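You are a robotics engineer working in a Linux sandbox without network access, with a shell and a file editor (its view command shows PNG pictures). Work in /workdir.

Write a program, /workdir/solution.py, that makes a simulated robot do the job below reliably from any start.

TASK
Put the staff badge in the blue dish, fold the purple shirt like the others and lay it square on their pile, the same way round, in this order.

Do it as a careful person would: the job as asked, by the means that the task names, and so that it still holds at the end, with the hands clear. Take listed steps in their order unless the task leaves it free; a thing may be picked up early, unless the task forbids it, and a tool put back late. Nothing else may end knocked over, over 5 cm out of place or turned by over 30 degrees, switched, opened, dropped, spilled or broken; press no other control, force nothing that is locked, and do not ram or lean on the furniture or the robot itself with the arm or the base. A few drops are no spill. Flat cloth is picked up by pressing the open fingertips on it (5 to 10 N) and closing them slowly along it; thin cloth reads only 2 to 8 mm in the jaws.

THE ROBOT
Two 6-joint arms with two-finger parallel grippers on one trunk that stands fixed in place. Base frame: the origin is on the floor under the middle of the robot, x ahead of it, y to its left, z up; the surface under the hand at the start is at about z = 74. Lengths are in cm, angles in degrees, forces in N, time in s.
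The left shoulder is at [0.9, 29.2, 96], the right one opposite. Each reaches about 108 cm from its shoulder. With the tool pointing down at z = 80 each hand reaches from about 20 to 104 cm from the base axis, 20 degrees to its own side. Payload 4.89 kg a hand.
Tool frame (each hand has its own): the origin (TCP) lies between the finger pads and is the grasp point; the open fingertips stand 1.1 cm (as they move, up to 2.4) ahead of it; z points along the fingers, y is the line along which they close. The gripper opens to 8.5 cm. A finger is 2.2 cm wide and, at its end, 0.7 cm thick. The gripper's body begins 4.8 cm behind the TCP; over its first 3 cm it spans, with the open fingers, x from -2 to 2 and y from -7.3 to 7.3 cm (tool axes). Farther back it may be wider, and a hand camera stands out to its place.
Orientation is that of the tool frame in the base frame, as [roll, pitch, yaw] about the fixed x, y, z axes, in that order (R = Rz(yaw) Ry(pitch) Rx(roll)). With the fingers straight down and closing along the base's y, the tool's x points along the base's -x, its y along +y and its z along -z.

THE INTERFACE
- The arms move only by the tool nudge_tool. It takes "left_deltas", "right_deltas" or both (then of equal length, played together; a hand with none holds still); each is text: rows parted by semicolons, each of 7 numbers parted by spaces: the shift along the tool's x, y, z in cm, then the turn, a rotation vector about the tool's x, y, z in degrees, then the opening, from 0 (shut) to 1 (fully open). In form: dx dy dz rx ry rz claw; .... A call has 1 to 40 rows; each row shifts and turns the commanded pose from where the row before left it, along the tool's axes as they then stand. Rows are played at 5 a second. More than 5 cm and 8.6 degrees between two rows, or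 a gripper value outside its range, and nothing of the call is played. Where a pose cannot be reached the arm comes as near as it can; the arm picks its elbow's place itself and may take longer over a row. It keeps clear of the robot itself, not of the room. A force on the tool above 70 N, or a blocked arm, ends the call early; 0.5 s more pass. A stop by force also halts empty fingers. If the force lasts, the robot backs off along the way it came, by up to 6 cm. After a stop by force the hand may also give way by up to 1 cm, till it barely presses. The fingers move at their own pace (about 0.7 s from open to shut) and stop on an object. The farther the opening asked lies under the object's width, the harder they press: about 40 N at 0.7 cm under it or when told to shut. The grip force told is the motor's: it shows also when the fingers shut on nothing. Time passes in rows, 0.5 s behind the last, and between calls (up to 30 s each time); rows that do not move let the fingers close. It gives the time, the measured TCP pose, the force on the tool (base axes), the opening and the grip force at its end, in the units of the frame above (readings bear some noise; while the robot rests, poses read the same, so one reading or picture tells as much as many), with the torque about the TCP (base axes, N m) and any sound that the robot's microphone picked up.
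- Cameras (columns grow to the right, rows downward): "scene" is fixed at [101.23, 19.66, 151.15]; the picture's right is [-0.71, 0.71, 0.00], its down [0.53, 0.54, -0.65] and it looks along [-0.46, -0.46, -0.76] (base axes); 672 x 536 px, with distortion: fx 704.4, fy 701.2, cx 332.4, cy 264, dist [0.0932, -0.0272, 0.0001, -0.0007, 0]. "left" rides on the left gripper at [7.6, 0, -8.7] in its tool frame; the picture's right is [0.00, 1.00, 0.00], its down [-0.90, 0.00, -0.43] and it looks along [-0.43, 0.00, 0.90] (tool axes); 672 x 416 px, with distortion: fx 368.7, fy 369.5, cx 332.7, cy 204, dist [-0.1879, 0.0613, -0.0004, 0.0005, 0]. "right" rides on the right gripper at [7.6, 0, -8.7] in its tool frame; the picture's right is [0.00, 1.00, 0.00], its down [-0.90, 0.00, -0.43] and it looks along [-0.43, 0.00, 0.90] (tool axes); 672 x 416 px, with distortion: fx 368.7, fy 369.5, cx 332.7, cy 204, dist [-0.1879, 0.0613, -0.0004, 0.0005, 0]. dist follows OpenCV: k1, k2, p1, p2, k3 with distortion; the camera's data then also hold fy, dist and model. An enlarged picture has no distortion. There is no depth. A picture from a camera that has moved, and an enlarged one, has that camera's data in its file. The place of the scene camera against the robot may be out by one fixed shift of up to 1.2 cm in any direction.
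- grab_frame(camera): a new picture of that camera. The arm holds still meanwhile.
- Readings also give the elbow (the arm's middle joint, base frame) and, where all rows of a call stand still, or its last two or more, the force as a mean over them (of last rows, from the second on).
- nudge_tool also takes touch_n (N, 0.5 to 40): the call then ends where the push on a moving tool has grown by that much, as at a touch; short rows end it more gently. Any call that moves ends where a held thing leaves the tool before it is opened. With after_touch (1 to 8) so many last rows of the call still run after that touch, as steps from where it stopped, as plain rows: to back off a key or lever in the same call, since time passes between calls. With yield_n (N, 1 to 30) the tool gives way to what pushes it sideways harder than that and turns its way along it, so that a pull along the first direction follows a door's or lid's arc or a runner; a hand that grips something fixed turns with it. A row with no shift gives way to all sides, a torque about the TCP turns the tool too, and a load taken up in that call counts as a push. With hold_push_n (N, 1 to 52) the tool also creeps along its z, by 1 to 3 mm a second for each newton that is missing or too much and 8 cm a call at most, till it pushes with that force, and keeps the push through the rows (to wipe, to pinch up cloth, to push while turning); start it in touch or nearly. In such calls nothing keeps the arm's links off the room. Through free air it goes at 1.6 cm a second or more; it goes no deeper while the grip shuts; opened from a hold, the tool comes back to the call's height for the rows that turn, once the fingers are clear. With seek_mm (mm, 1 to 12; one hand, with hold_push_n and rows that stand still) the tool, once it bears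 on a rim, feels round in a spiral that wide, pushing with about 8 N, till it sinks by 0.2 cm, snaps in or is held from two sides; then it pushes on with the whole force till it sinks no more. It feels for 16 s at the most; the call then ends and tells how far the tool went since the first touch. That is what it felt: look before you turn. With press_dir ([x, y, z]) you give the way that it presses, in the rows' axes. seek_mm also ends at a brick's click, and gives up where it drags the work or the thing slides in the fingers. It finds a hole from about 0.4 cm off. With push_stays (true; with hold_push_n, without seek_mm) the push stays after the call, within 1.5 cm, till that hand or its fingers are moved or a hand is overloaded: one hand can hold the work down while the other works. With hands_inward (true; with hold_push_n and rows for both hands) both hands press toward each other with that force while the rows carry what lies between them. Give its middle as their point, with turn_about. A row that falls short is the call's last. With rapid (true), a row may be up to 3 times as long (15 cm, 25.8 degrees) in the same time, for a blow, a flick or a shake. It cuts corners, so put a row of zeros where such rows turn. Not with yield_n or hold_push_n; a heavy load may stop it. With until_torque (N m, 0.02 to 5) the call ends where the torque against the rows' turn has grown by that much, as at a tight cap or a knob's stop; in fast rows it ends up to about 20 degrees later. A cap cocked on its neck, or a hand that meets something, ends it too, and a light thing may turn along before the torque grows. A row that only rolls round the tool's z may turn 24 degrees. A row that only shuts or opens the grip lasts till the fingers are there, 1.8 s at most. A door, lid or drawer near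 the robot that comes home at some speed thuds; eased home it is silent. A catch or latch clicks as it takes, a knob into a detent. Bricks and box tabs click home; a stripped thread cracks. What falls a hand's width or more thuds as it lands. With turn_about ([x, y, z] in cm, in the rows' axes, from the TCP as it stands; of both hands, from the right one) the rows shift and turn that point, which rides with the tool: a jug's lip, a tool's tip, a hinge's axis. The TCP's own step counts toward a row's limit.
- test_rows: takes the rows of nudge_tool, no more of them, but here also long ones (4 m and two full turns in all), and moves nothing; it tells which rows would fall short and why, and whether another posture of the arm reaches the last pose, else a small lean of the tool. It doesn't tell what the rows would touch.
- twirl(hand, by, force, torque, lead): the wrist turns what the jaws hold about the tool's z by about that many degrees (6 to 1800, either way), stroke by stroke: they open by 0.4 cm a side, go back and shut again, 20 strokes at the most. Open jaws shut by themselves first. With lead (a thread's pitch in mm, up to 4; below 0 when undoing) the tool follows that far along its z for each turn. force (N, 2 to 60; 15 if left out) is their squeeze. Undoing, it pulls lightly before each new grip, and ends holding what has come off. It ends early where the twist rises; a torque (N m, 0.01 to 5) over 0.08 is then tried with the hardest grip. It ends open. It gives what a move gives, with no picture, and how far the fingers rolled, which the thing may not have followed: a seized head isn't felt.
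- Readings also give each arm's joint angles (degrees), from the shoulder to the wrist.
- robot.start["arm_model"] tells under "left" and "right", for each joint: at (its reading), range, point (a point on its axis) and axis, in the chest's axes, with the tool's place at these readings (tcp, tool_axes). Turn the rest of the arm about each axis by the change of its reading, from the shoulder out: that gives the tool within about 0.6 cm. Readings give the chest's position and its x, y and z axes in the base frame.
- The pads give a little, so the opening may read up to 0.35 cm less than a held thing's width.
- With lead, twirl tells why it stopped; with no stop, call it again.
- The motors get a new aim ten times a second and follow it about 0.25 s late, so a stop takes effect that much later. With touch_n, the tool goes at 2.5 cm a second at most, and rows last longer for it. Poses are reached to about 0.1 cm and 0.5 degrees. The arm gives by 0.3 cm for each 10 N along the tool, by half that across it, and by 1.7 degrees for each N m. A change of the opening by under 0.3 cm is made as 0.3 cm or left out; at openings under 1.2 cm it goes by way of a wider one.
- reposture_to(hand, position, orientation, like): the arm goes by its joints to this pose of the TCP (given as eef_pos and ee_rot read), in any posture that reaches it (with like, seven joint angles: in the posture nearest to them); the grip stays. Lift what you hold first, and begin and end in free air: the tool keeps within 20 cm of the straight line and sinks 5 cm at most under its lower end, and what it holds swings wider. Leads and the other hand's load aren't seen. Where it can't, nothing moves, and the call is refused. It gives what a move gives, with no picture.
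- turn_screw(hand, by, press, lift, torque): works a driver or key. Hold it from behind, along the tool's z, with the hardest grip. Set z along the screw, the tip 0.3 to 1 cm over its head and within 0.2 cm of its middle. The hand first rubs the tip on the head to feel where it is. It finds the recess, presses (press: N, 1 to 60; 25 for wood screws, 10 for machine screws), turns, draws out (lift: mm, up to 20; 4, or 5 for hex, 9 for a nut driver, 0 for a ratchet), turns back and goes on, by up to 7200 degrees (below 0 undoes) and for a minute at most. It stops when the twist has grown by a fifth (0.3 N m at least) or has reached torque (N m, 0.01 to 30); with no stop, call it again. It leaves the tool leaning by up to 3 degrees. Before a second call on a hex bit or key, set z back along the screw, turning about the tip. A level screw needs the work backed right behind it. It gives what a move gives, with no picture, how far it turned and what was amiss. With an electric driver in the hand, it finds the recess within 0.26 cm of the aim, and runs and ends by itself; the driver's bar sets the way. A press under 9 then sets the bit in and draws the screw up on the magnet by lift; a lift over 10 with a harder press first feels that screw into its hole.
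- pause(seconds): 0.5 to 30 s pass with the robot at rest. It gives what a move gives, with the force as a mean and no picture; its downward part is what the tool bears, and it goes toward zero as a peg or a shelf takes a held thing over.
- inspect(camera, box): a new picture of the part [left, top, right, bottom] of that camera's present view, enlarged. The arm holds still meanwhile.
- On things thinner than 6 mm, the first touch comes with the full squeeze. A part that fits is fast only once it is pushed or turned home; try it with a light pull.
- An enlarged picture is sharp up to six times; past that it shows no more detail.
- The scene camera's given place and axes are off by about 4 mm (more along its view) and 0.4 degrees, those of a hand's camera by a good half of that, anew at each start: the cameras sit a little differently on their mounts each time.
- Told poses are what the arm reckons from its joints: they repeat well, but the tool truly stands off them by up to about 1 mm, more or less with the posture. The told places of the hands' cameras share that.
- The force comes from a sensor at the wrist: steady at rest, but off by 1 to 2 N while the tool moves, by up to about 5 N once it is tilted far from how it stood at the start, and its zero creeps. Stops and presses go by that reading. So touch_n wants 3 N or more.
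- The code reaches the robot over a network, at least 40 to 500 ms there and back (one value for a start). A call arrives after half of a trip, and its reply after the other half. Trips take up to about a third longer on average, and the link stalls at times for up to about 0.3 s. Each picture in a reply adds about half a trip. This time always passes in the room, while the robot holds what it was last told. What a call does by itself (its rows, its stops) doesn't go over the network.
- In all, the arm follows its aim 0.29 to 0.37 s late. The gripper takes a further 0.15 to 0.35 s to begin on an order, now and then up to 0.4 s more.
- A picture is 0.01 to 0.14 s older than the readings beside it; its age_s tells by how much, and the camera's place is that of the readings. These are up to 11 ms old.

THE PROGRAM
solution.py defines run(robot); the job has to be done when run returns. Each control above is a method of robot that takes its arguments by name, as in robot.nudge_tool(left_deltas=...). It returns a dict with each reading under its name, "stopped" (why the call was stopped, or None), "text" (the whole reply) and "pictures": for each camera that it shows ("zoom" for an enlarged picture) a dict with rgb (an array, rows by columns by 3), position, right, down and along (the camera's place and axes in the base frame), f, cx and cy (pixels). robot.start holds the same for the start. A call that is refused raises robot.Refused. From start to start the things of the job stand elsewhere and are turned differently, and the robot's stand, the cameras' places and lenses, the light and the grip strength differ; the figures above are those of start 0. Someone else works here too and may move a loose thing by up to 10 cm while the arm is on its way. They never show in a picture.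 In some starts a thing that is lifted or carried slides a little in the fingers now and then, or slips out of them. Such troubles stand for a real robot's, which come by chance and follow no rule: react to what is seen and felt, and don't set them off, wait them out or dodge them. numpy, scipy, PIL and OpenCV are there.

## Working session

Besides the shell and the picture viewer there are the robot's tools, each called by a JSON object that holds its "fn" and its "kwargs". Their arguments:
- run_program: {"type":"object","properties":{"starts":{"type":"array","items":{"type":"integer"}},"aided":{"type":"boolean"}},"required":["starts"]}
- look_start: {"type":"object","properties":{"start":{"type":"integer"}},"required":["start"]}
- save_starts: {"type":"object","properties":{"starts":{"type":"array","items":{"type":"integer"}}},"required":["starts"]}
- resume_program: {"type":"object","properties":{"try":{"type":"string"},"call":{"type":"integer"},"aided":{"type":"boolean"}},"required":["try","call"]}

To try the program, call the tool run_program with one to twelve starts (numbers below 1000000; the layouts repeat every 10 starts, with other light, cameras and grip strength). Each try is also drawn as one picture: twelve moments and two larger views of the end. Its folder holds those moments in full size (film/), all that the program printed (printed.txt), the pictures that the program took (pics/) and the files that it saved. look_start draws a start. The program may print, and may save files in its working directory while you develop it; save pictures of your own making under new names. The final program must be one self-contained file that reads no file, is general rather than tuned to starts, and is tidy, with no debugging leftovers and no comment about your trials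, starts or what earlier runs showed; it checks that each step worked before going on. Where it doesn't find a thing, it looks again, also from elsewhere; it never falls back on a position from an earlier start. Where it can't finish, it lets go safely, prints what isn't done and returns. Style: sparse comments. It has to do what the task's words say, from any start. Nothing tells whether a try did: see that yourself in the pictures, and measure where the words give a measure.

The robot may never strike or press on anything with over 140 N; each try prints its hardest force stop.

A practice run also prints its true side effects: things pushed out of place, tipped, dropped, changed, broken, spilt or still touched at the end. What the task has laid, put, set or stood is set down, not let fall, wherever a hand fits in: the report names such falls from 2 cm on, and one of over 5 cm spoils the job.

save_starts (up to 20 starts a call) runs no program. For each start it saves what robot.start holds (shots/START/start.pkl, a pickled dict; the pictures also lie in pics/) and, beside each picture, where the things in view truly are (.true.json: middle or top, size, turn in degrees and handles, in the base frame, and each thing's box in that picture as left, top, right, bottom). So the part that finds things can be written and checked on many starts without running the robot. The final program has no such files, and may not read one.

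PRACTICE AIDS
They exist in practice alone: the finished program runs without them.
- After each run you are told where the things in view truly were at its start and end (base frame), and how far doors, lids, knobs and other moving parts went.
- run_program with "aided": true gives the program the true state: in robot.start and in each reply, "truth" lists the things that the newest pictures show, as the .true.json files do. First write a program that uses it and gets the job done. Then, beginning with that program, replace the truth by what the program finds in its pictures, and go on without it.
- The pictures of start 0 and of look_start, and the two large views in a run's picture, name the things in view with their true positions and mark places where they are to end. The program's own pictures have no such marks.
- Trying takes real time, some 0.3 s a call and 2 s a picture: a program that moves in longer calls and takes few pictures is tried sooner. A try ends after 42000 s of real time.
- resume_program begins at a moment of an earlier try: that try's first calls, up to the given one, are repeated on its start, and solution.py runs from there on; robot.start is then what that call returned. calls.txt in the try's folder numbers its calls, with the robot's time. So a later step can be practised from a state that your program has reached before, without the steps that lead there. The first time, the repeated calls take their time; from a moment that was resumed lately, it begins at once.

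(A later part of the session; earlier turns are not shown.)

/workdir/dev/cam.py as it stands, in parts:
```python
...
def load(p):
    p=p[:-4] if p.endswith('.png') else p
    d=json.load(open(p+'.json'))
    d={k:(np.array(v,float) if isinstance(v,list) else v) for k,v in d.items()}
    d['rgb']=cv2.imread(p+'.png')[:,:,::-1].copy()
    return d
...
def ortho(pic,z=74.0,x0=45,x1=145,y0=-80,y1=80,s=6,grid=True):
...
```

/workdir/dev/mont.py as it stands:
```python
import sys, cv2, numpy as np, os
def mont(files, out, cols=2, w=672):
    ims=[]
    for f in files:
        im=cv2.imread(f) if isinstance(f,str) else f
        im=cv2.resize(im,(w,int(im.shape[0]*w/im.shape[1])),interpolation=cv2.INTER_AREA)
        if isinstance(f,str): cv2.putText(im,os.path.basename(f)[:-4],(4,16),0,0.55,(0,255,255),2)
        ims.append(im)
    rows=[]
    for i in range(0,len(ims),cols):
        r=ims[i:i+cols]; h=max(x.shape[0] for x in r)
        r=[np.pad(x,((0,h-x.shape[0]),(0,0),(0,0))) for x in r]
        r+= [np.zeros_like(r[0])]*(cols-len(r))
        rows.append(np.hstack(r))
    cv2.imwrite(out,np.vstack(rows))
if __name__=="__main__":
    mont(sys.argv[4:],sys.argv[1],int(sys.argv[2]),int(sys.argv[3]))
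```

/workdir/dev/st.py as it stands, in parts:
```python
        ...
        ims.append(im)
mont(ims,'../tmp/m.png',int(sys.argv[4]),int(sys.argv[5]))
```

View /workdir/tmp/m.png

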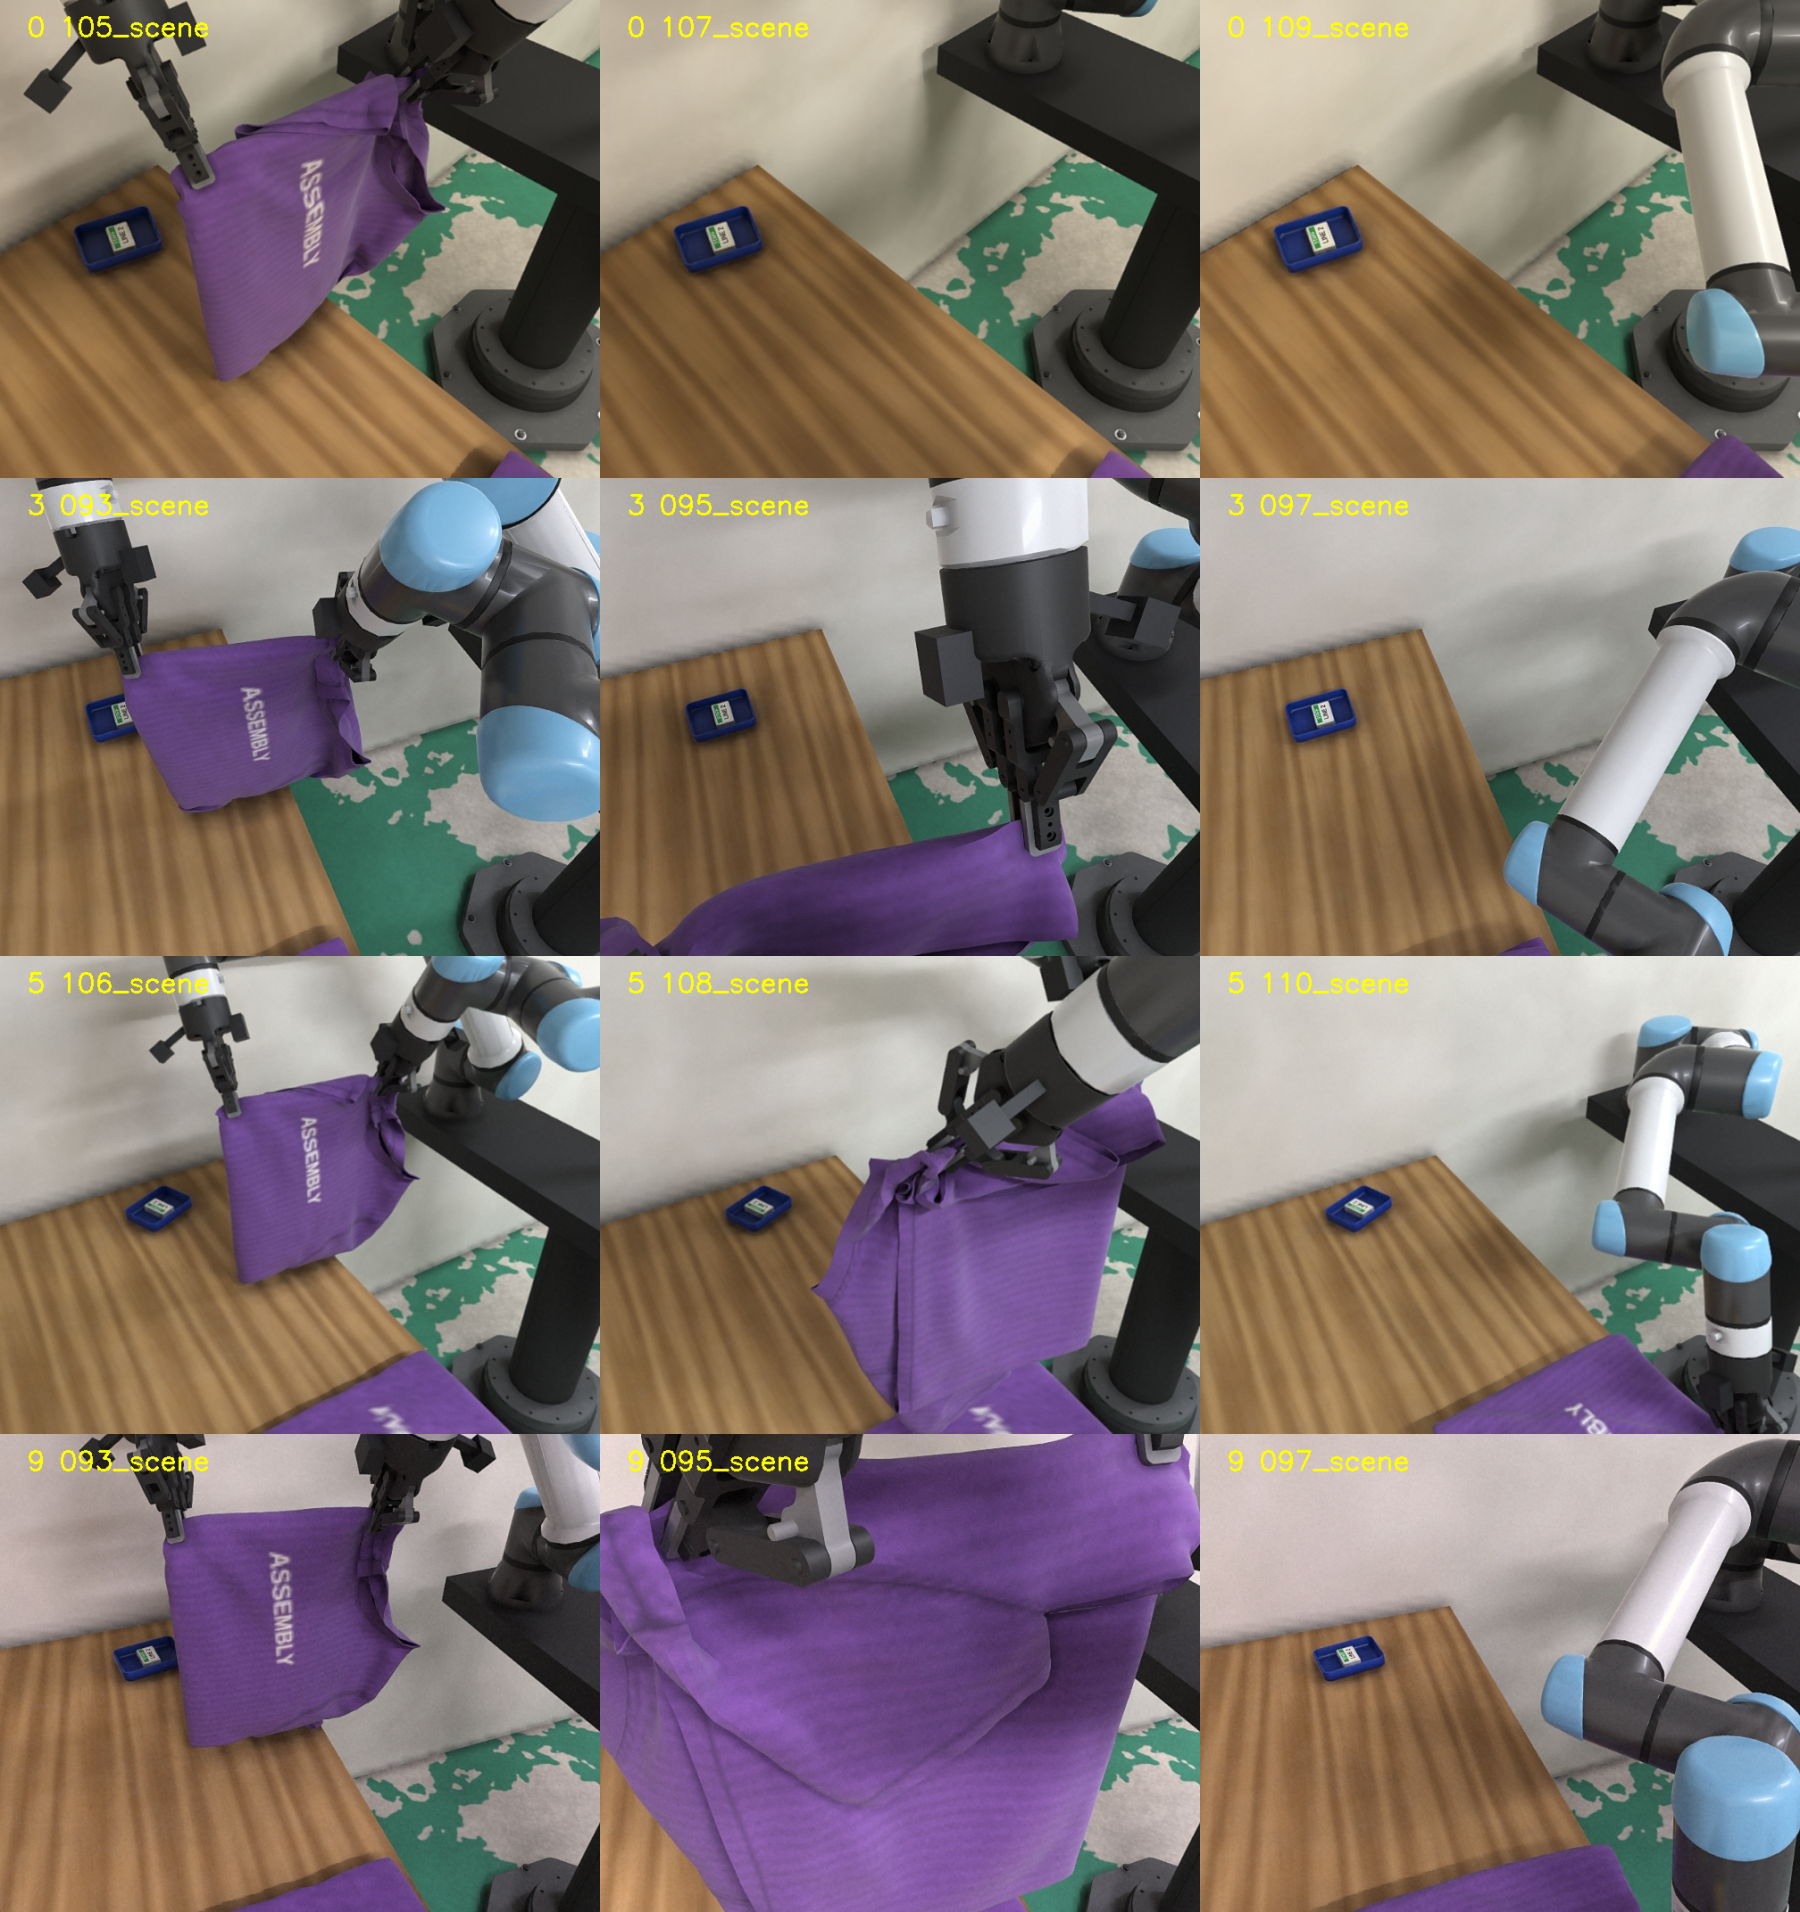

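View /workdir/runs/018_start9/film.png

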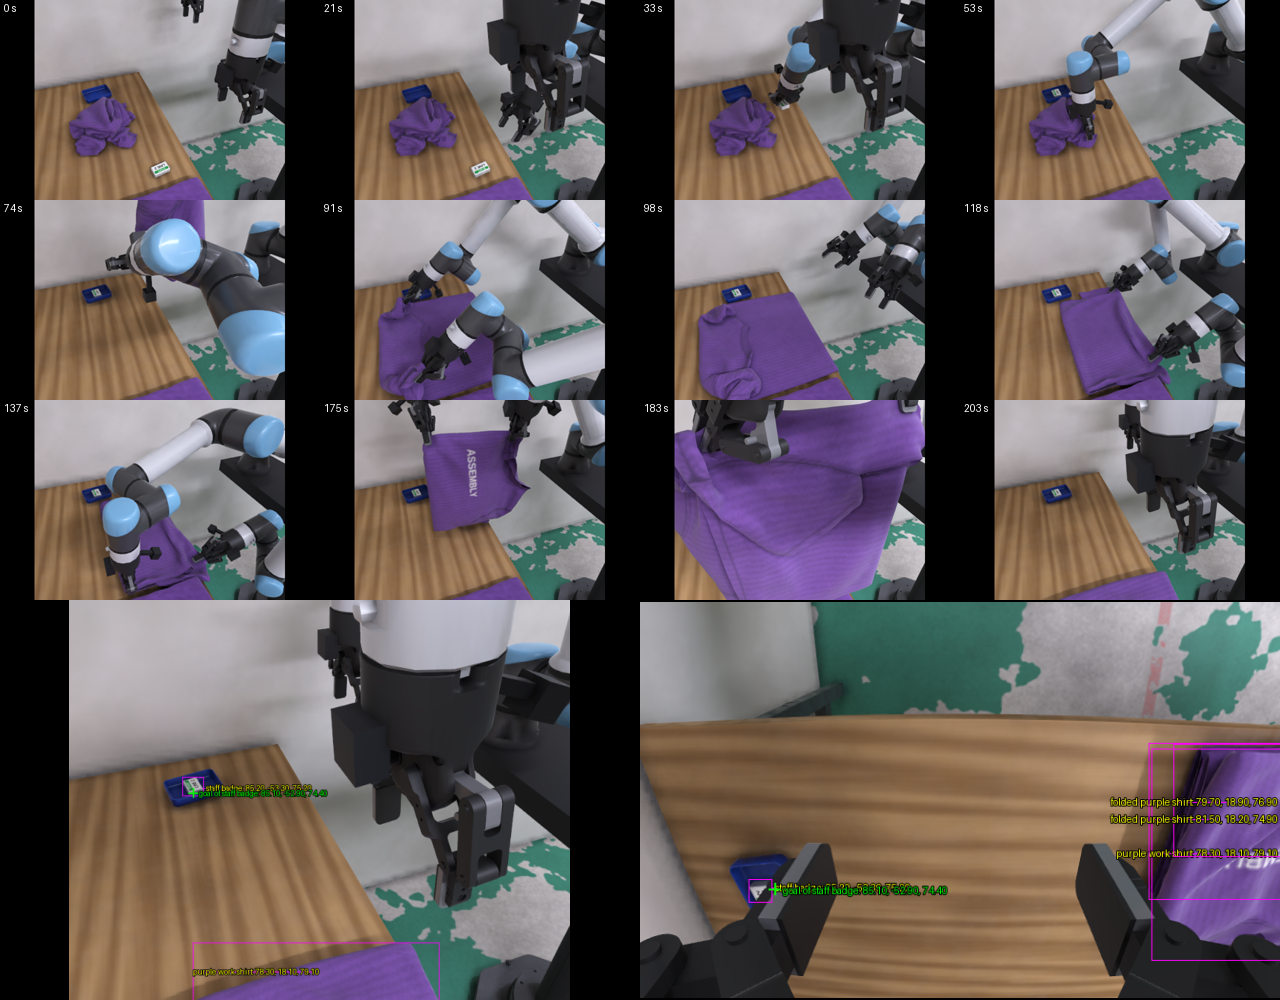

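```bash
cd /workdir/dev; python3 - <<'E'
import glob,cv2
from cam import *
from mont import mont
OFF={0:(0,0),1:(0,0),5:(0,0),2:(5,-5),7:(5,-5),3:(5,-15),4:(0,-10),6:(0,-10),8:(0,-10),9:(0,-10)}
ims=[]
for n in (0,1,5,7,3,9):
    ox,oy=OFF[n]
    f=sorted(glob.glob('../runs/018_start%d/pics/*_left.png'%n))[-2]
    im=cv2.imread(f); cv2.putText(im,"%d %s"%(n,f[-13:-4]),(30,40),0,1,(0,255,255),2); ims.append(im)
    f=sorted(glob.glob('../runs/018_start%d/pics/*_right.png'%n))[-1]
    im=ortho(load(f),76,52+ox,80+ox,-22+oy,18+oy,16)[:,:,::-1].copy(); ims.append(im)
mont(ims,'../tmp/m.png',4,500)
E
```

```text
(no output)
```

View /workdir/tmp/m.png

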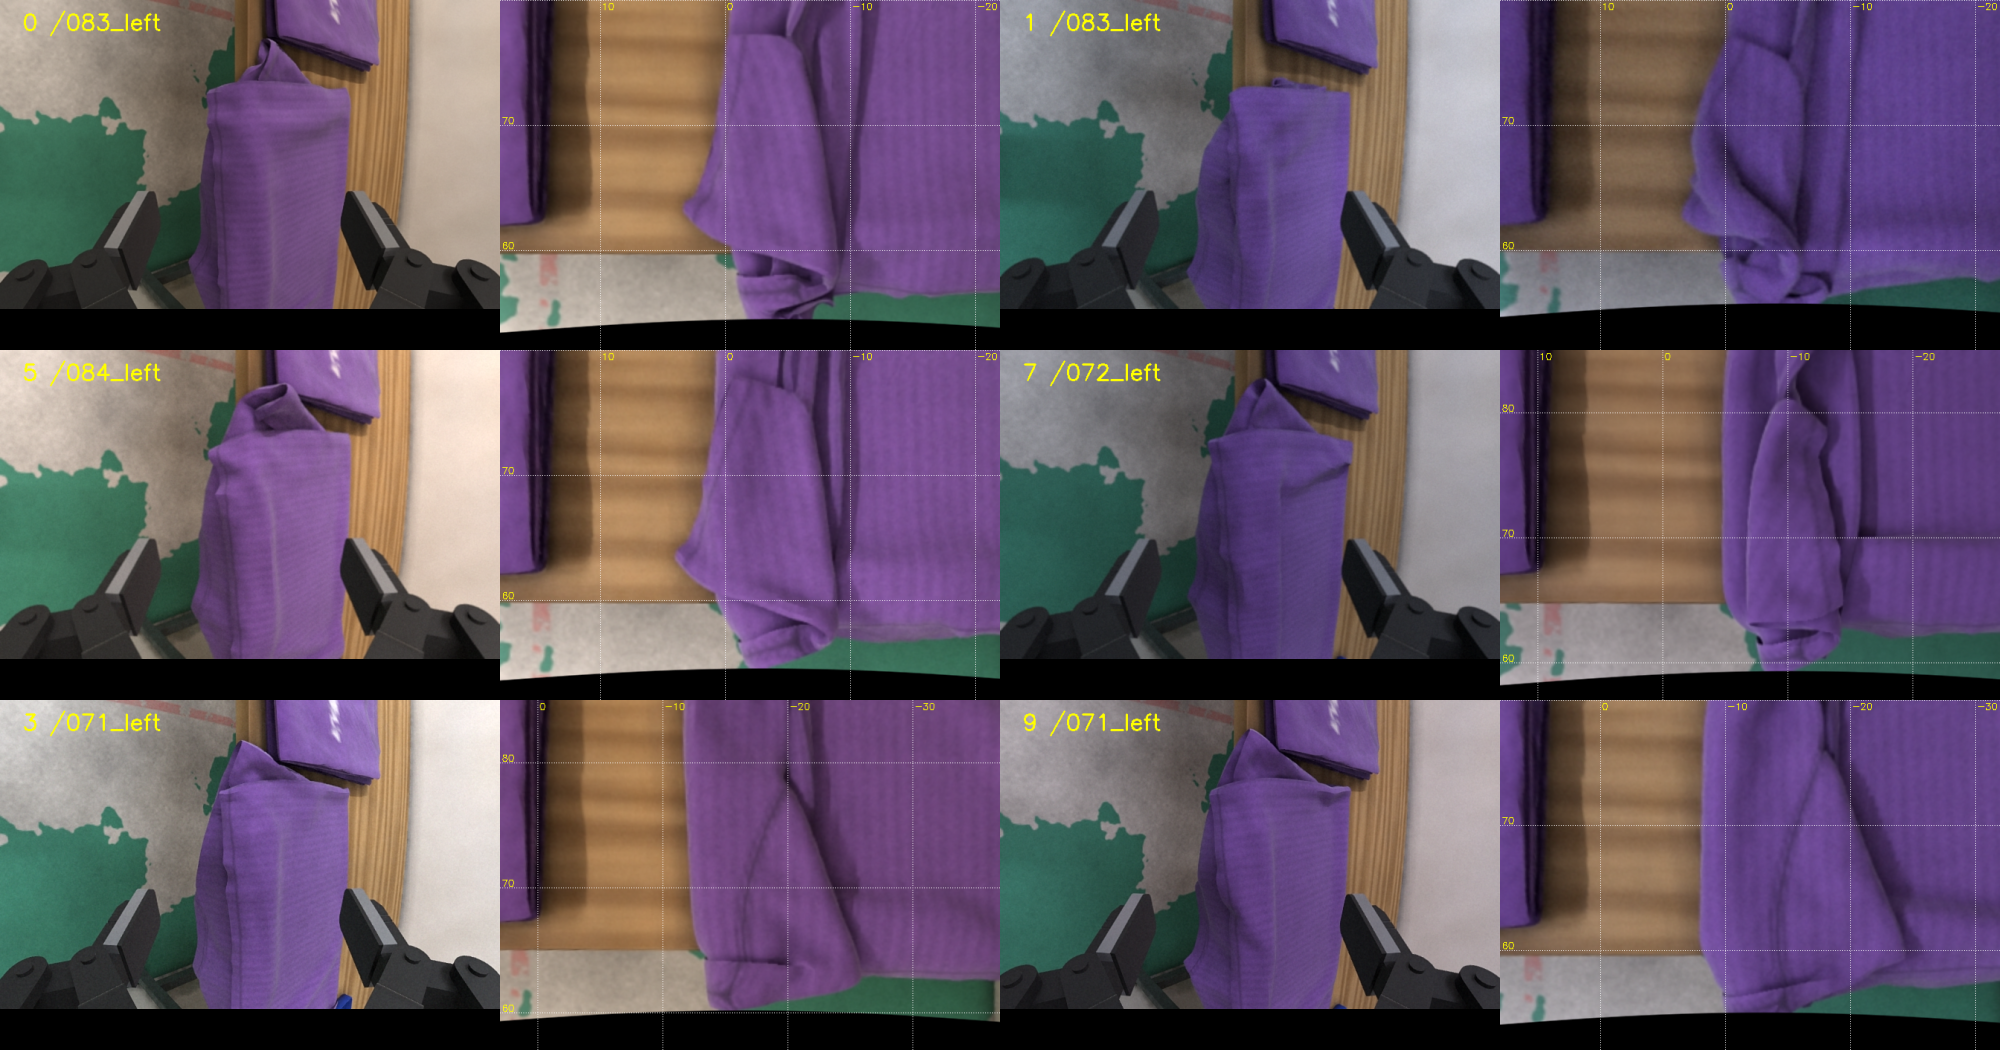

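```bash
cd /workdir/dev; python3 - <<'E'
import glob,cv2
from mont import mont
ims=[]
for n in (0,1,5,7,3,9):
    for f in sorted(glob.glob('../runs/018_start%d/pics/*_scene.png'%n))[-6:-3]:
        im=cv2.imread(f); cv2.putText(im,"%d %s"%(n,f[-13:-4]),(30,40),0,1,(0,255,255),2); ims.append(im)
mont(ims,'../tmp/m.png',6,340)
E
for n in 0 1 5 7 3 9; do grep -A1 -E "hem hang|hem laid" ../runs/018_start$n/printed.txt | grep true; done
```

```text
    true own ((62.1 8.0 142.1) (62.1 -36.7 142.6) (69.1 -34.7 90.4) (62.7 12.9 91.6)) neck (62.7 -13.2 80.4) top 144.4
    true own ((58.8 8.3 76.1) (59.3 -36.7 76.7) (67.2 -35.5 74.1) (61.1 11.7 76.4)) neck (58.5 -13.8 64.1) top 78.6
    true own ((61.5 7.1 142.7) (61.9 -36.5 142.0) (68.4 -37.2 90.7) (65.0 10.5 90.5)) neck (63.2 -14.8 80.5) top 144.5
    true own ((59.5 7.2 76.8) (60.0 -36.9 76.1) (65.9 -36.1 74.1) (65.3 10.3 75.5)) neck (58.1 -14.6 64.3) top 78.7
    true own ((61.7 9.0 142.3) (62.4 -35.5 142.6) (69.2 -35.7 89.8) (61.1 13.3 91.5)) neck (62.2 -11.6 80.3) top 144.3
    true own ((58.9 8.7 76.3) (60.1 -35.6 76.6) (61.8 -35.4 74.1) (60.1 12.6 77.7)) neck (58.1 -12.0 64.2) top 79.8
    true own ((66.4 2.1 141.9) (66.8 -41.3 142.7) (73.8 -41.2 89.0) (66.7 6.4 90.8)) neck (68.3 -17.3 79.7) top 144.3
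    true own ((63.7 2.0 76.0) (64.2 -41.3 76.8) (64.6 -40.2 72.2) (64.5 5.8 75.7)) neck (63.4 -17.7 63.3) top 78.6
    true own ((66.6 -4.9 141.9) (67.7 -47.8 141.2) (74.1 -49.4 89.3) (67.6 -0.5 89.4)) neck (66.8 -26.6 78.9) top 144.0
    true own ((63.1 -4.8 75.7) (64.0 -47.6 75.2) (68.8 -47.6 74.1) (62.1 -2.7 73.6)) neck (63.3 -27.1 62.7) top 78.0
    true own ((62.4 0.6 142.7) (62.8 -45.8 142.5) (68.8 -46.0 90.3) (64.3 3.3 91.0)) neck (62.4 -21.4 80.3) top 144.2
    true own ((59.9 0.6 76.7) (60.3 -45.7 76.6) (61.1 -44.4 74.1) (57.9 1.9 75.0)) neck (58.9 -21.9 63.4) top 78.4
```

View /workdir/tmp/m.png

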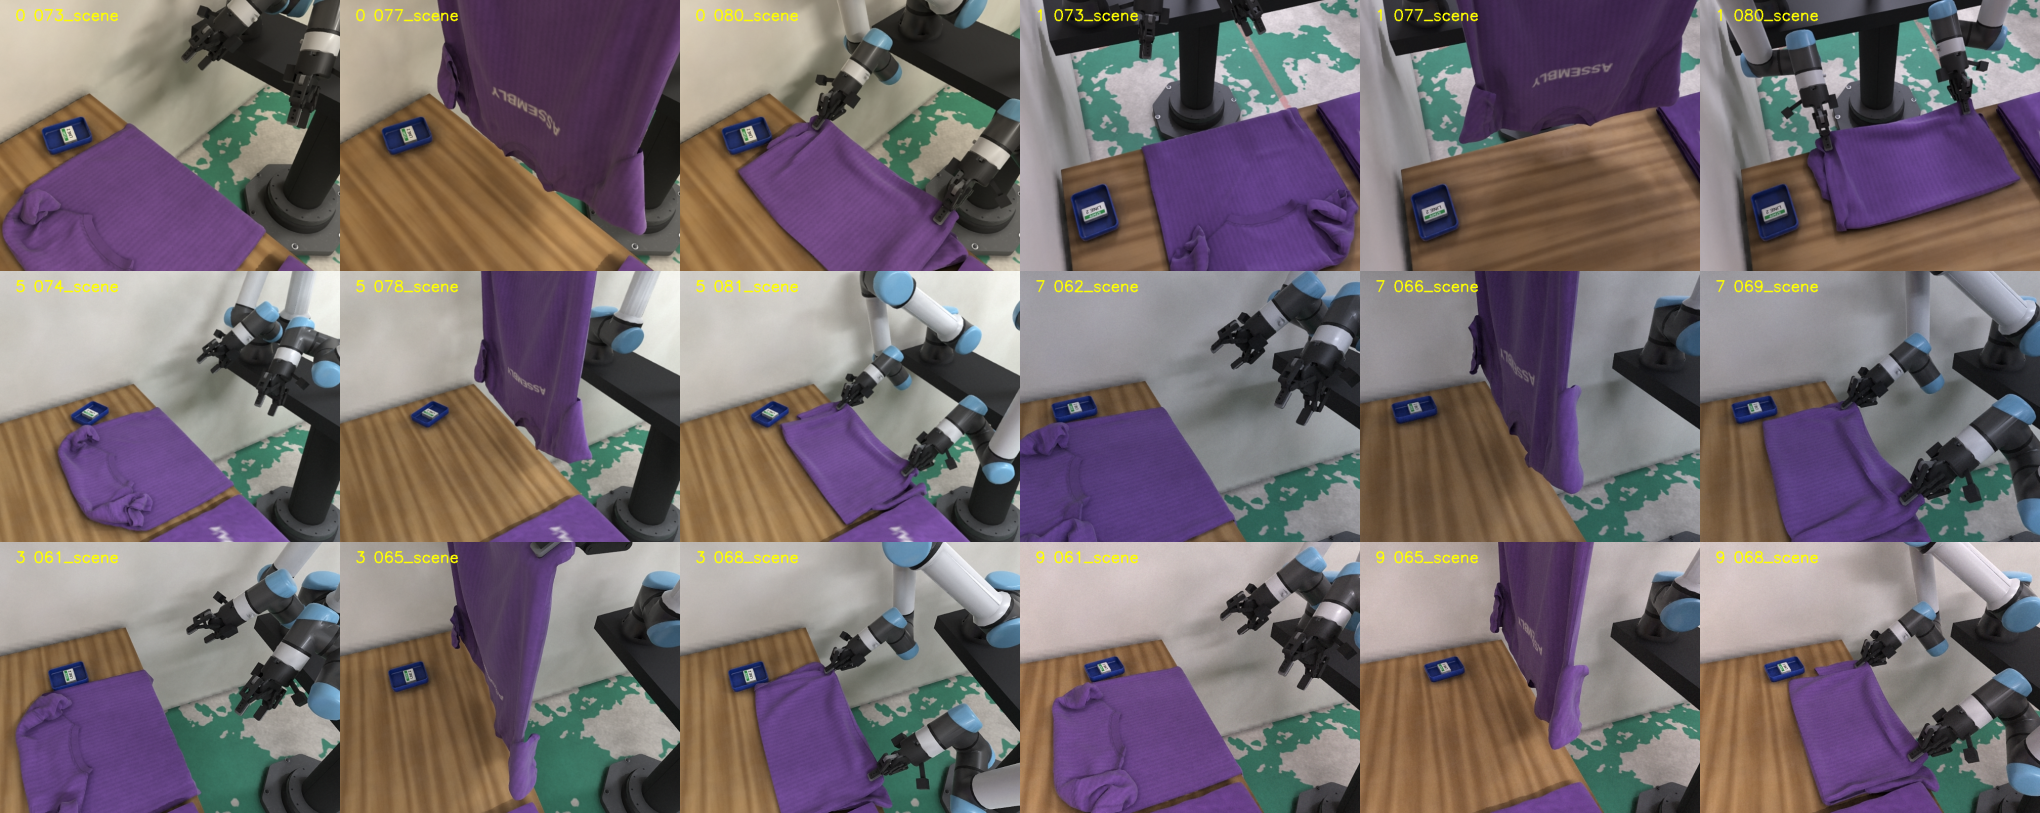

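```bash
cd /workdir/runs; for n in 0 1 3 4 5 7 9; do echo "== $n"; grep -E "survey|span|hem \{|edge grasp|overhangs|rim|outline| crease|lifted|STOP" 018_start$n/printed.txt | cut -c1-200; done; grep -A1 "hem {" 018_start4/printed.txt | grep true
```

```text
== 0
#7 t13 r45 survey 74.1 60.0 -58.0 77.2 ((78.9 28.7) 35.3 28.9 2.0 0.9) (84.3 -19.3) || l (71.3 29.1 117.5) w8.51 F(0.7 0.2 0.0) | r (60.3 -21.0 126.9) w8.51 F(-0.2 -0.1 -0.2)
#40 t71 r1261 span 61.8 || l (72.0 19.6 133.9) w0.25 F(2.3 -3.5 0.1) | r (72.2 -43.8 134.1) w0.36 F(-0.9 2.1 -1.1)
#47 t86 r1764 hem {left:(4.5 6.1), right:(-36.0 7.6)} || l (44.0 0.9 91.7) w8.51 F(0.9 0.7 0.1) | r (44.0 -30.5 91.5) w8.32 F(-0.1 -1.8 -0.7)
#57 t102 r2014 hem {left:(4.5 6.1), right:(-36.5 5.6)} || l (43.9 0.9 91.5) w8.51 F(1.1 0.7 0.4) | r (43.9 -30.4 91.7) w8.51 F(0.7 -1.3 -0.5)
#59 t108 r2180 edge grasp || l (59.6 4.7 74.5) w0.31 F(2.6 -0.6 0.3) | r (59.1 -36.4 74.4) w0.36 F(0.7 -2.0 -0.3)
#66 t125 r2898 overhangs (10.1 9.6 9.6 8.6 8.1 7.1 7.1 6.8 0.5) (5.8 7.1) || l (43.9 0.9 91.6) w8.51 F(1.7 0.7 0.3) | r (54.5 -35.2 80.5) w2.97 F(1.0 -1.9 -0.2)
#69 t130 r2922 rim 24.4 24.6 || l (43.9 16.9 91.6) w8.51 F(1.6 1.1 -0.5) | r (67.5 -4.7 106.0) w8.51 F(0.4 0.4 -0.8)
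#78 t157 r3750 outline 14.0 14.1 24.3 || l (50.0 11.5 89.1) w2.49 F(1.6 0.4 -0.1) | r (66.0 -4.8 106.1) w8.48 F(-0.2 0.4 -0.5)
#81 t170 r4248 crease || l (57.9 -3.7 75.0) w0.95 F(1.9 -0.6 1.6) | r (81.9 -2.4 74.7) w0.81 F(-2.1 -1.8 5.6)
#82 t174 r4496 lifted || l (55.3 -12.1 110.8) w0.92 F(0.7 0.1 0.2) | r (78.6 -16.2 110.6) w0.73 F(0.8 0.4 -0.8)
== 1
#7 t12 r38 survey 74.0 60.3 -58.8 76.8 ((79.5 28.9) 36.0 28.7 0.0 0.9) (84.7 -19.8) || l (71.5 28.4 117.4) w8.51 F(-0.5 0.2 0.0) | r (60.4 -21.0 126.9) w8.51 F(0.8 -0.6 -0.2)
#40 t72 r1208 span 64.2 || l (72.3 21.0 133.9) w0.24 F(0.2 -2.4 -2.4) | r (72.3 -44.8 134.1) w0.55 F(0.9 0.5 -1.1)
#47 t86 r1653 hem {left:(6.3 6.6), right:(-33.4 6.6)} || l (44.1 1.0 91.5) w8.51 F(0.0 1.0 -1.8) | r (44.2 -30.3 91.5) w8.32 F(0.9 -2.5 -0.1)
#57 t102 r1966 hem {left:(7.3 5.3), right:(-33.2 6.1)} || l (44.2 1.3 91.5) w8.51 F(-0.7 1.0 -1.8) | r (44.1 -30.1 91.5) w8.51 F(1.3 -2.4 -0.6)
#59 t108 r2127 edge grasp || l (59.7 7.3 74.4) w0.29 F(0.3 1.0 -1.5) | r (59.3 -33.2 74.3) w0.44 F(1.2 -3.6 0.1)
#66 t125 r2774 overhangs (10.6 10.6 10.6 9.6 8.6 5.6 2.3 1.1 -5.8) (4.1 4.1) || l (44.2 1.2 91.5) w8.51 F(-0.5 0.7 -2.3) | r (55.6 -34.9 80.5) w3.04 F(1.3 -3.1 0.4)
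#69 t131 r2789 rim 24.0 25.6 || l (44.2 17.2 91.5) w8.51 F(-0.7 0.8 -1.7) | r (68.4 -4.5 106.0) w8.51 F(0.2 -1.2 -0.2)
#78 t156 r3576 outline 13.8 14.9 24.8 || l (50.2 13.9 89.0) w2.53 F(-1.0 1.1 -2.2) | r (67.3 -4.4 106.0) w8.51 F(0.5 -0.2 0.2)
#81 t170 r4204 crease || l (58.2 -2.8 75.1) w1.21 F(0.9 -0.8 1.3) | r (82.6 -2.4 74.8) w0.79 F(-2.1 -2.1 8.2)
#82 t175 r4475 lifted || l (55.7 -11.7 110.9) w1.17 F(0.6 -0.7 -0.1) | r (79.2 -15.8 110.5) w0.68 F(-1.1 -0.4 0.3)
== 3
#7 t13 r45 survey 74.0 64.9 -73.3 77.2 ((83.9 14.3) 35.2 28.5 0.0 0.9) (89.8 -34.5) || l (74.2 14.3 117.7) w8.47 F(-0.1 -0.8 0.1) | r (60.3 -21.0 126.8) w8.51 F(0.4 1.1 -0.1)
#40 t72 r1393 span 63.0 || l (76.9 8.5 134.0) w0.32 F(-0.4 -3.3 -0.4) | r (77.1 -56.1 134.0) w0.44 F(-2.8 6.9 2.4)
#47 t88 r1888 hem {left:(-5.7 4.6), right:(-45.7 6.1)} || l (48.8 -10.7 91.6) w8.51 F(0.5 -0.1 1.0) | r (48.9 -42.2 91.4) w8.28 F(-1.6 3.8 2.4)
#49 t95 r2061 edge grasp || l (64.4 -5.6 74.4) w0.36 F(-0.7 -1.3 0.5) | r (63.9 -45.6 74.4) w0.36 F(-3.3 4.8 4.8)
#56 t112 r2704 overhangs (11.3 11.6 10.8 10.3 9.6 8.3 6.6 4.8 2.8) (-4.4 5.3) || l (48.7 -10.8 91.5) w8.47 F(0.1 0.0 1.0) | r (58.5 -46.2 80.4) w2.96 F(-2.3 4.0 4.1)
#59 t117 r2718 rim 24.2 25.5 || l (48.8 5.2 91.5) w8.47 F(0.0 -0.8 1.3) | r (72.3 -16.4 105.9) w8.51 F(-0.3 -0.1 -0.3)
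#68 t142 r3418 outline 14.5 13.0 25.3 || l (54.9 -1.9 89.1) w2.49 F(-1.1 -1.5 1.0) | r (71.9 -16.5 106.2) w8.51 F(-0.3 0.3 -0.3)
#71 t155 r3873 crease || l (62.8 -16.6 75.0) w1.27 F(-1.8 -1.6 -2.0) | r (87.8 -13.7 74.8) w0.84 F(-2.5 0.1 6.8)
#72 t160 r4293 lifted || l (60.0 -24.1 110.8) w1.23 F(-0.5 -0.6 -2.2) | r (84.5 -28.4 110.6) w0.72 F(-0.4 0.2 -0.1)
== 4
#7 t12 r43 survey 74.1 60.0 -69.3 76.8 ((79.3 19.2) 36.0 29.0 0.0 0.9) (84.7 -30.1) || l (71.3 19.1 117.6) w8.53 F(-0.2 0.2 -1.0) | r (60.4 -21.0 126.9) w8.53 F(0.2 0.1 -0.4)
#51 t91 r1273 span 63.6 || l (71.9 12.0 133.9) w0.25 F(0.2 -2.3 -0.7) | r (71.8 -53.3 134.1) w0.40 F(-3.0 5.8 -2.8)
#58 t106 r1752 hem {left:(-3.7 6.1), right:(-43.2 6.8)} || l (43.8 -7.5 91.5) w8.53 F(-0.6 0.6 -0.3) | r (45.1 -39.0 91.6) w8.53 F(-2.2 2.1 -1.8)
#68 t122 r1969 hem {left:(-3.7 6.1), right:(-43.7 6.6)} || l (43.9 -7.5 91.5) w8.53 F(-1.1 0.6 -0.8) | r (44.6 -39.0 91.4) w8.53 F(-2.5 2.0 -1.9)
#78 t137 r2230 hem {left:(-3.9 6.8), right:(-44.2 5.6)} || l (43.9 -7.4 91.5) w8.53 F(-1.4 0.6 1.4) | r (44.6 -39.2 91.3) w8.53 F(-2.6 1.8 -2.4)
#88 t152 r2506 hem {left:(-2.9 5.8), right:(-43.9 6.8)} || l (43.9 -7.5 91.5) w8.50 F(0.3 0.8 -0.1) | r (44.6 -39.1 91.3) w8.53 F(-2.5 2.1 -2.3)
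#98 t167 r2783 hem {left:(-3.7 7.3), right:(-44.7 5.6)} || l (43.8 -7.4 91.5) w8.53 F(-1.4 0.3 0.2) | r (44.6 -39.0 91.4) w8.53 F(-2.7 2.1 -2.4)
== 5
#7 t14 r41 survey 74.0 60.1 -58.5 76.8 ((79.0 28.8) 35.5 29.1 3.0 0.9) (84.4 -19.6) || l (71.3 29.2 117.6) w8.52 F(-0.9 -0.1 -0.4) | r (60.4 -21.0 126.9) w8.52 F(-0.7 0.1 -0.1)
#40 t77 r1255 span 63.0 || l (72.2 21.0 134.0) w0.29 F(-0.6 -2.9 5.4) | r (72.0 -43.6 134.2) w0.40 F(-5.4 4.9 -0.8)
#47 t92 r1753 hem {left:(5.7 6.3), right:(-34.1 7.3)} || l (44.1 1.9 91.6) w8.32 F(-0.5 0.3 5.1) | r (44.0 -29.5 91.7) w8.52 F(-4.7 0.4 -0.2)
#57 t109 r2007 hem {left:(5.7 6.3), right:(-34.8 5.3)} || l (44.1 1.8 91.4) w8.32 F(-0.8 0.3 5.2) | r (44.0 -29.6 91.6) w8.48 F(-4.7 0.4 -0.8)
#59 t116 r2164 edge grasp || l (59.7 5.7 74.5) w0.36 F(-1.3 1.3 7.8) | r (59.2 -34.8 74.4) w0.40 F(-6.7 1.9 0.2)
#66 t134 r2863 overhangs (11.3 10.3 10.1 8.8 8.6 7.6 6.8 3.8 1.8) (8.2 5.8) || l (44.0 1.8 91.5) w8.52 F(-0.8 0.3 4.2) | r (55.0 -34.0 80.4) w3.00 F(-6.2 1.1 0.0)
#69 t140 r2879 rim 24.8 24.8 || l (44.0 17.8 91.6) w8.52 F(-0.8 0.5 4.8) | r (67.7 -3.9 106.1) w8.52 F(-0.5 -0.1 -0.2)
#78 t168 r3658 outline 14.2 14.5 25.1 || l (50.1 11.4 89.0) w2.48 F(-2.2 1.7 7.3) | r (66.3 -3.8 106.1) w8.48 F(0.0 -0.2 -0.6)
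#81 t182 r4175 crease || l (58.1 -2.6 75.1) w0.92 F(-3.0 1.5 3.1) | r (82.8 -1.4 74.8) w0.81 F(-0.5 0.4 3.5)
#82 t186 r4436 lifted || l (55.5 -11.0 110.8) w0.92 F(-1.6 0.7 -0.2) | r (79.3 -15.3 110.6) w0.72 F(-1.7 0.5 0.2)
== 7
#7 t16 r52 survey 74.0 65.0 -63.5 77.2 ((84.0 23.5) 35.5 28.9 2.9 0.9) (89.6 -24.6) || l (76.4 24.3 117.4) w8.51 F(0.5 0.2 0.1) | r (60.4 -21.1 126.8) w8.51 F(-0.5 0.4 0.9)
#40 t90 r1402 span 62.7 || l (77.0 14.7 133.9) w0.27 F(1.3 -5.7 -2.4) | r (77.1 -49.5 134.1) w0.46 F(-0.9 3.2 -0.3)
#47 t106 r1927 hem {left:(-0.9 5.8), right:(-40.7 5.6)} || l (49.0 -4.2 91.5) w8.28 F(3.1 -1.4 0.9) | r (49.0 -35.6 91.4) w8.51 F(-0.5 -0.9 0.3)
#49 t114 r2070 edge grasp || l (64.5 -1.0 74.3) w0.30 F(2.2 -1.4 -1.6) | r (64.0 -40.5 74.5) w0.42 F(-0.6 -1.3 0.5)
#56 t133 r2793 overhangs (11.8 10.3 10.1 9.6 8.8 7.6 6.3 5.8 1.1) (0.6 6.3) || l (48.8 -4.4 91.5) w8.51 F(2.2 -2.2 0.2) | r (59.5 -39.7 80.5) w3.00 F(-0.8 -0.8 0.4)
#59 t140 r2810 rim 24.5 24.3 || l (48.8 11.7 91.5) w8.51 F(1.4 -2.6 0.4) | r (72.6 -9.9 106.0) w8.51 F(-0.4 0.0 0.8)
#68 t169 r3678 outline 14.5 14.9 24.5 || l (55.0 6.5 89.0) w2.47 F(2.1 -2.5 -2.1) | r (70.8 -10.0 106.1) w8.51 F(0.2 0.0 0.5)
#71 t184 r4176 crease || l (62.8 -8.4 75.1) w0.72 F(0.7 1.0 -2.6) | r (87.2 -7.2 74.9) w0.76 F(-2.4 -2.1 8.1)
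#72 t188 r4451 lifted || l (60.3 -16.8 110.9) w0.65 F(-0.1 1.5 -2.5) | r (83.7 -21.1 110.5) w0.68 F(0.4 -0.4 -0.5)
== 9
#7 t14 r48 survey 74.0 60.0 -68.5 77.8 ((79.2 18.8) 35.5 28.5 0.0 0.9) (84.4 -29.4) || l (71.6 18.8 117.5) w8.53 F(0.6 0.1 -0.1) | r (60.3 -21.0 126.9) w8.53 F(0.3 0.0 -0.1)
#40 t82 r1355 span 63.8 || l (72.0 12.2 134.0) w0.25 F(0.9 -5.2 -0.6) | r (72.0 -53.2 134.0) w0.40 F(1.2 4.1 0.4)
#47 t97 r1813 hem {left:(-2.3 6.3), right:(-44.0 6.3)} || l (43.9 -7.3 91.7) w8.53 F(1.2 -1.9 -0.5) | r (44.8 -38.8 91.7) w8.28 F(1.3 1.3 0.7)
#49 t104 r1961 edge grasp || l (59.5 -2.2 74.5) w0.35 F(2.1 -3.4 0.3) | r (58.7 -44.1 74.5) w0.35 F(1.3 2.4 1.0)
#56 t122 r2703 overhangs (10.8 10.1 10.6 9.6 9.3 8.6 7.3 6.3 3.1) (-2.0 6.6) || l (43.9 -7.4 91.6) w8.53 F(1.0 -2.0 -0.9) | r (55.0 -43.9 80.5) w3.05 F(1.2 0.6 1.2)
#59 t128 r2719 rim 25.4 25.1 || l (43.9 8.7 91.6) w8.53 F(1.1 -2.0 -0.9) | r (67.5 -13.1 106.2) w8.47 F(-0.2 -0.1 -0.2)
#68 t156 r3585 outline 14.0 14.9 25.3 || l (50.0 2.6 89.1) w2.45 F(1.5 -3.1 -0.1) | r (66.5 -13.0 106.1) w8.53 F(-0.4 0.2 0.2)
#71 t171 r4101 crease || l (57.9 -11.4 75.0) w0.85 F(1.2 -0.9 3.0) | r (83.0 -10.9 74.9) w0.85 F(-2.0 -0.8 9.5)
#72 t175 r4398 lifted || l (55.5 -20.0 111.0) w0.85 F(0.0 0.0 0.4) | r (79.5 -24.4 110.5) w0.72 F(-0.5 -1.9 -0.3)
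    true own ((58.9 -1.2 68.0) (58.6 -45.4 67.6) (87.6 -37.7 74.5) (90.5 -3.2 79.8)) neck (87.6 -22.4 74.6) top 80.0
    true own ((59.2 -1.4 67.9) (57.9 -45.8 68.8) (87.6 -37.7 74.5) (90.5 -3.2 79.8)) neck (87.6 -22.4 74.6) top 80.0
    true own ((59.3 -2.1 67.5) (58.3 -46.6 69.4) (87.6 -37.7 74.5) (90.4 -3.2 79.6)) neck (87.6 -22.4 74.6) top 79.8
    true own ((59.0 -1.2 67.9) (58.6 -45.9 68.1) (87.5 -37.7 74.5) (90.3 -3.2 79.5)) neck (87.6 -22.4 74.6) top 79.6
    true own ((59.2 -2.2 66.4) (58.3 -47.1 69.1) (87.5 -37.7 74.5) (90.0 -3.2 79.2)) neck (87.5 -22.5 74.6) top 79.3
```

```bash
cd /workdir/dev; python3 - <<'E'
import glob,cv2,json
from cam import *
from mont import mont
ims=[]
for n in (9,3,7,0):
    f=sorted(glob.glob('../runs/018_start%d/pics/*_left.png'%n))[-2]
    im=cv2.imread(f)[20:330,200:520]; ims.append(cv2.resize(im,None,fx=3,fy=3,interpolation=cv2.INTER_CUBIC))
mont(ims,'../tmp/m.png',2,900)
t=json.load(open(glob.glob('../shots/0/pics/*scene*.true.json')[0]))
for k in (t if isinstance(t,list) else t.get('things',t)):
    if 'shirt' in str(k): print(k)
E
```

```text
{'name': 'purple work shirt', 'centre': [84.8, -19.8, 77.7], 'corners': [[77.2, -6.4, 74.2], [74.3, -31.2, 75.1], [93.4, -24.3, 79.8], [96.6, -10.0, 74.1]], 'top_z': 84.8, 'own_corners': [[75.0, -23.8, 74.2], [84.3, -16.5, 74.3], [75.7, -8.5, 74.1], [80.0, -25.5, 74.1]], 'lies_open': 0.14, 'neck': [95.5, -9.6, 74.2], 'box': [91, 326, 330, 541]}
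{'name': 'folded purple shirt', 'centre': [79.7, 28.9, 76.9], 'size': [28.6, 37.2, 2.0], 'yaw': -89.0, 'tilt': 0, 'foot_top_z': [76.0, 77.9], 'box': [546, 504, 626, 542]}
{'name': 'folded purple shirt', 'centre': [81.5, 28.2, 74.9], 'size': [28.6, 37.2, 2.0], 'yaw': -91.0, 'tilt': 0, 'foot_top_z': [73.6, 76.2]}
```

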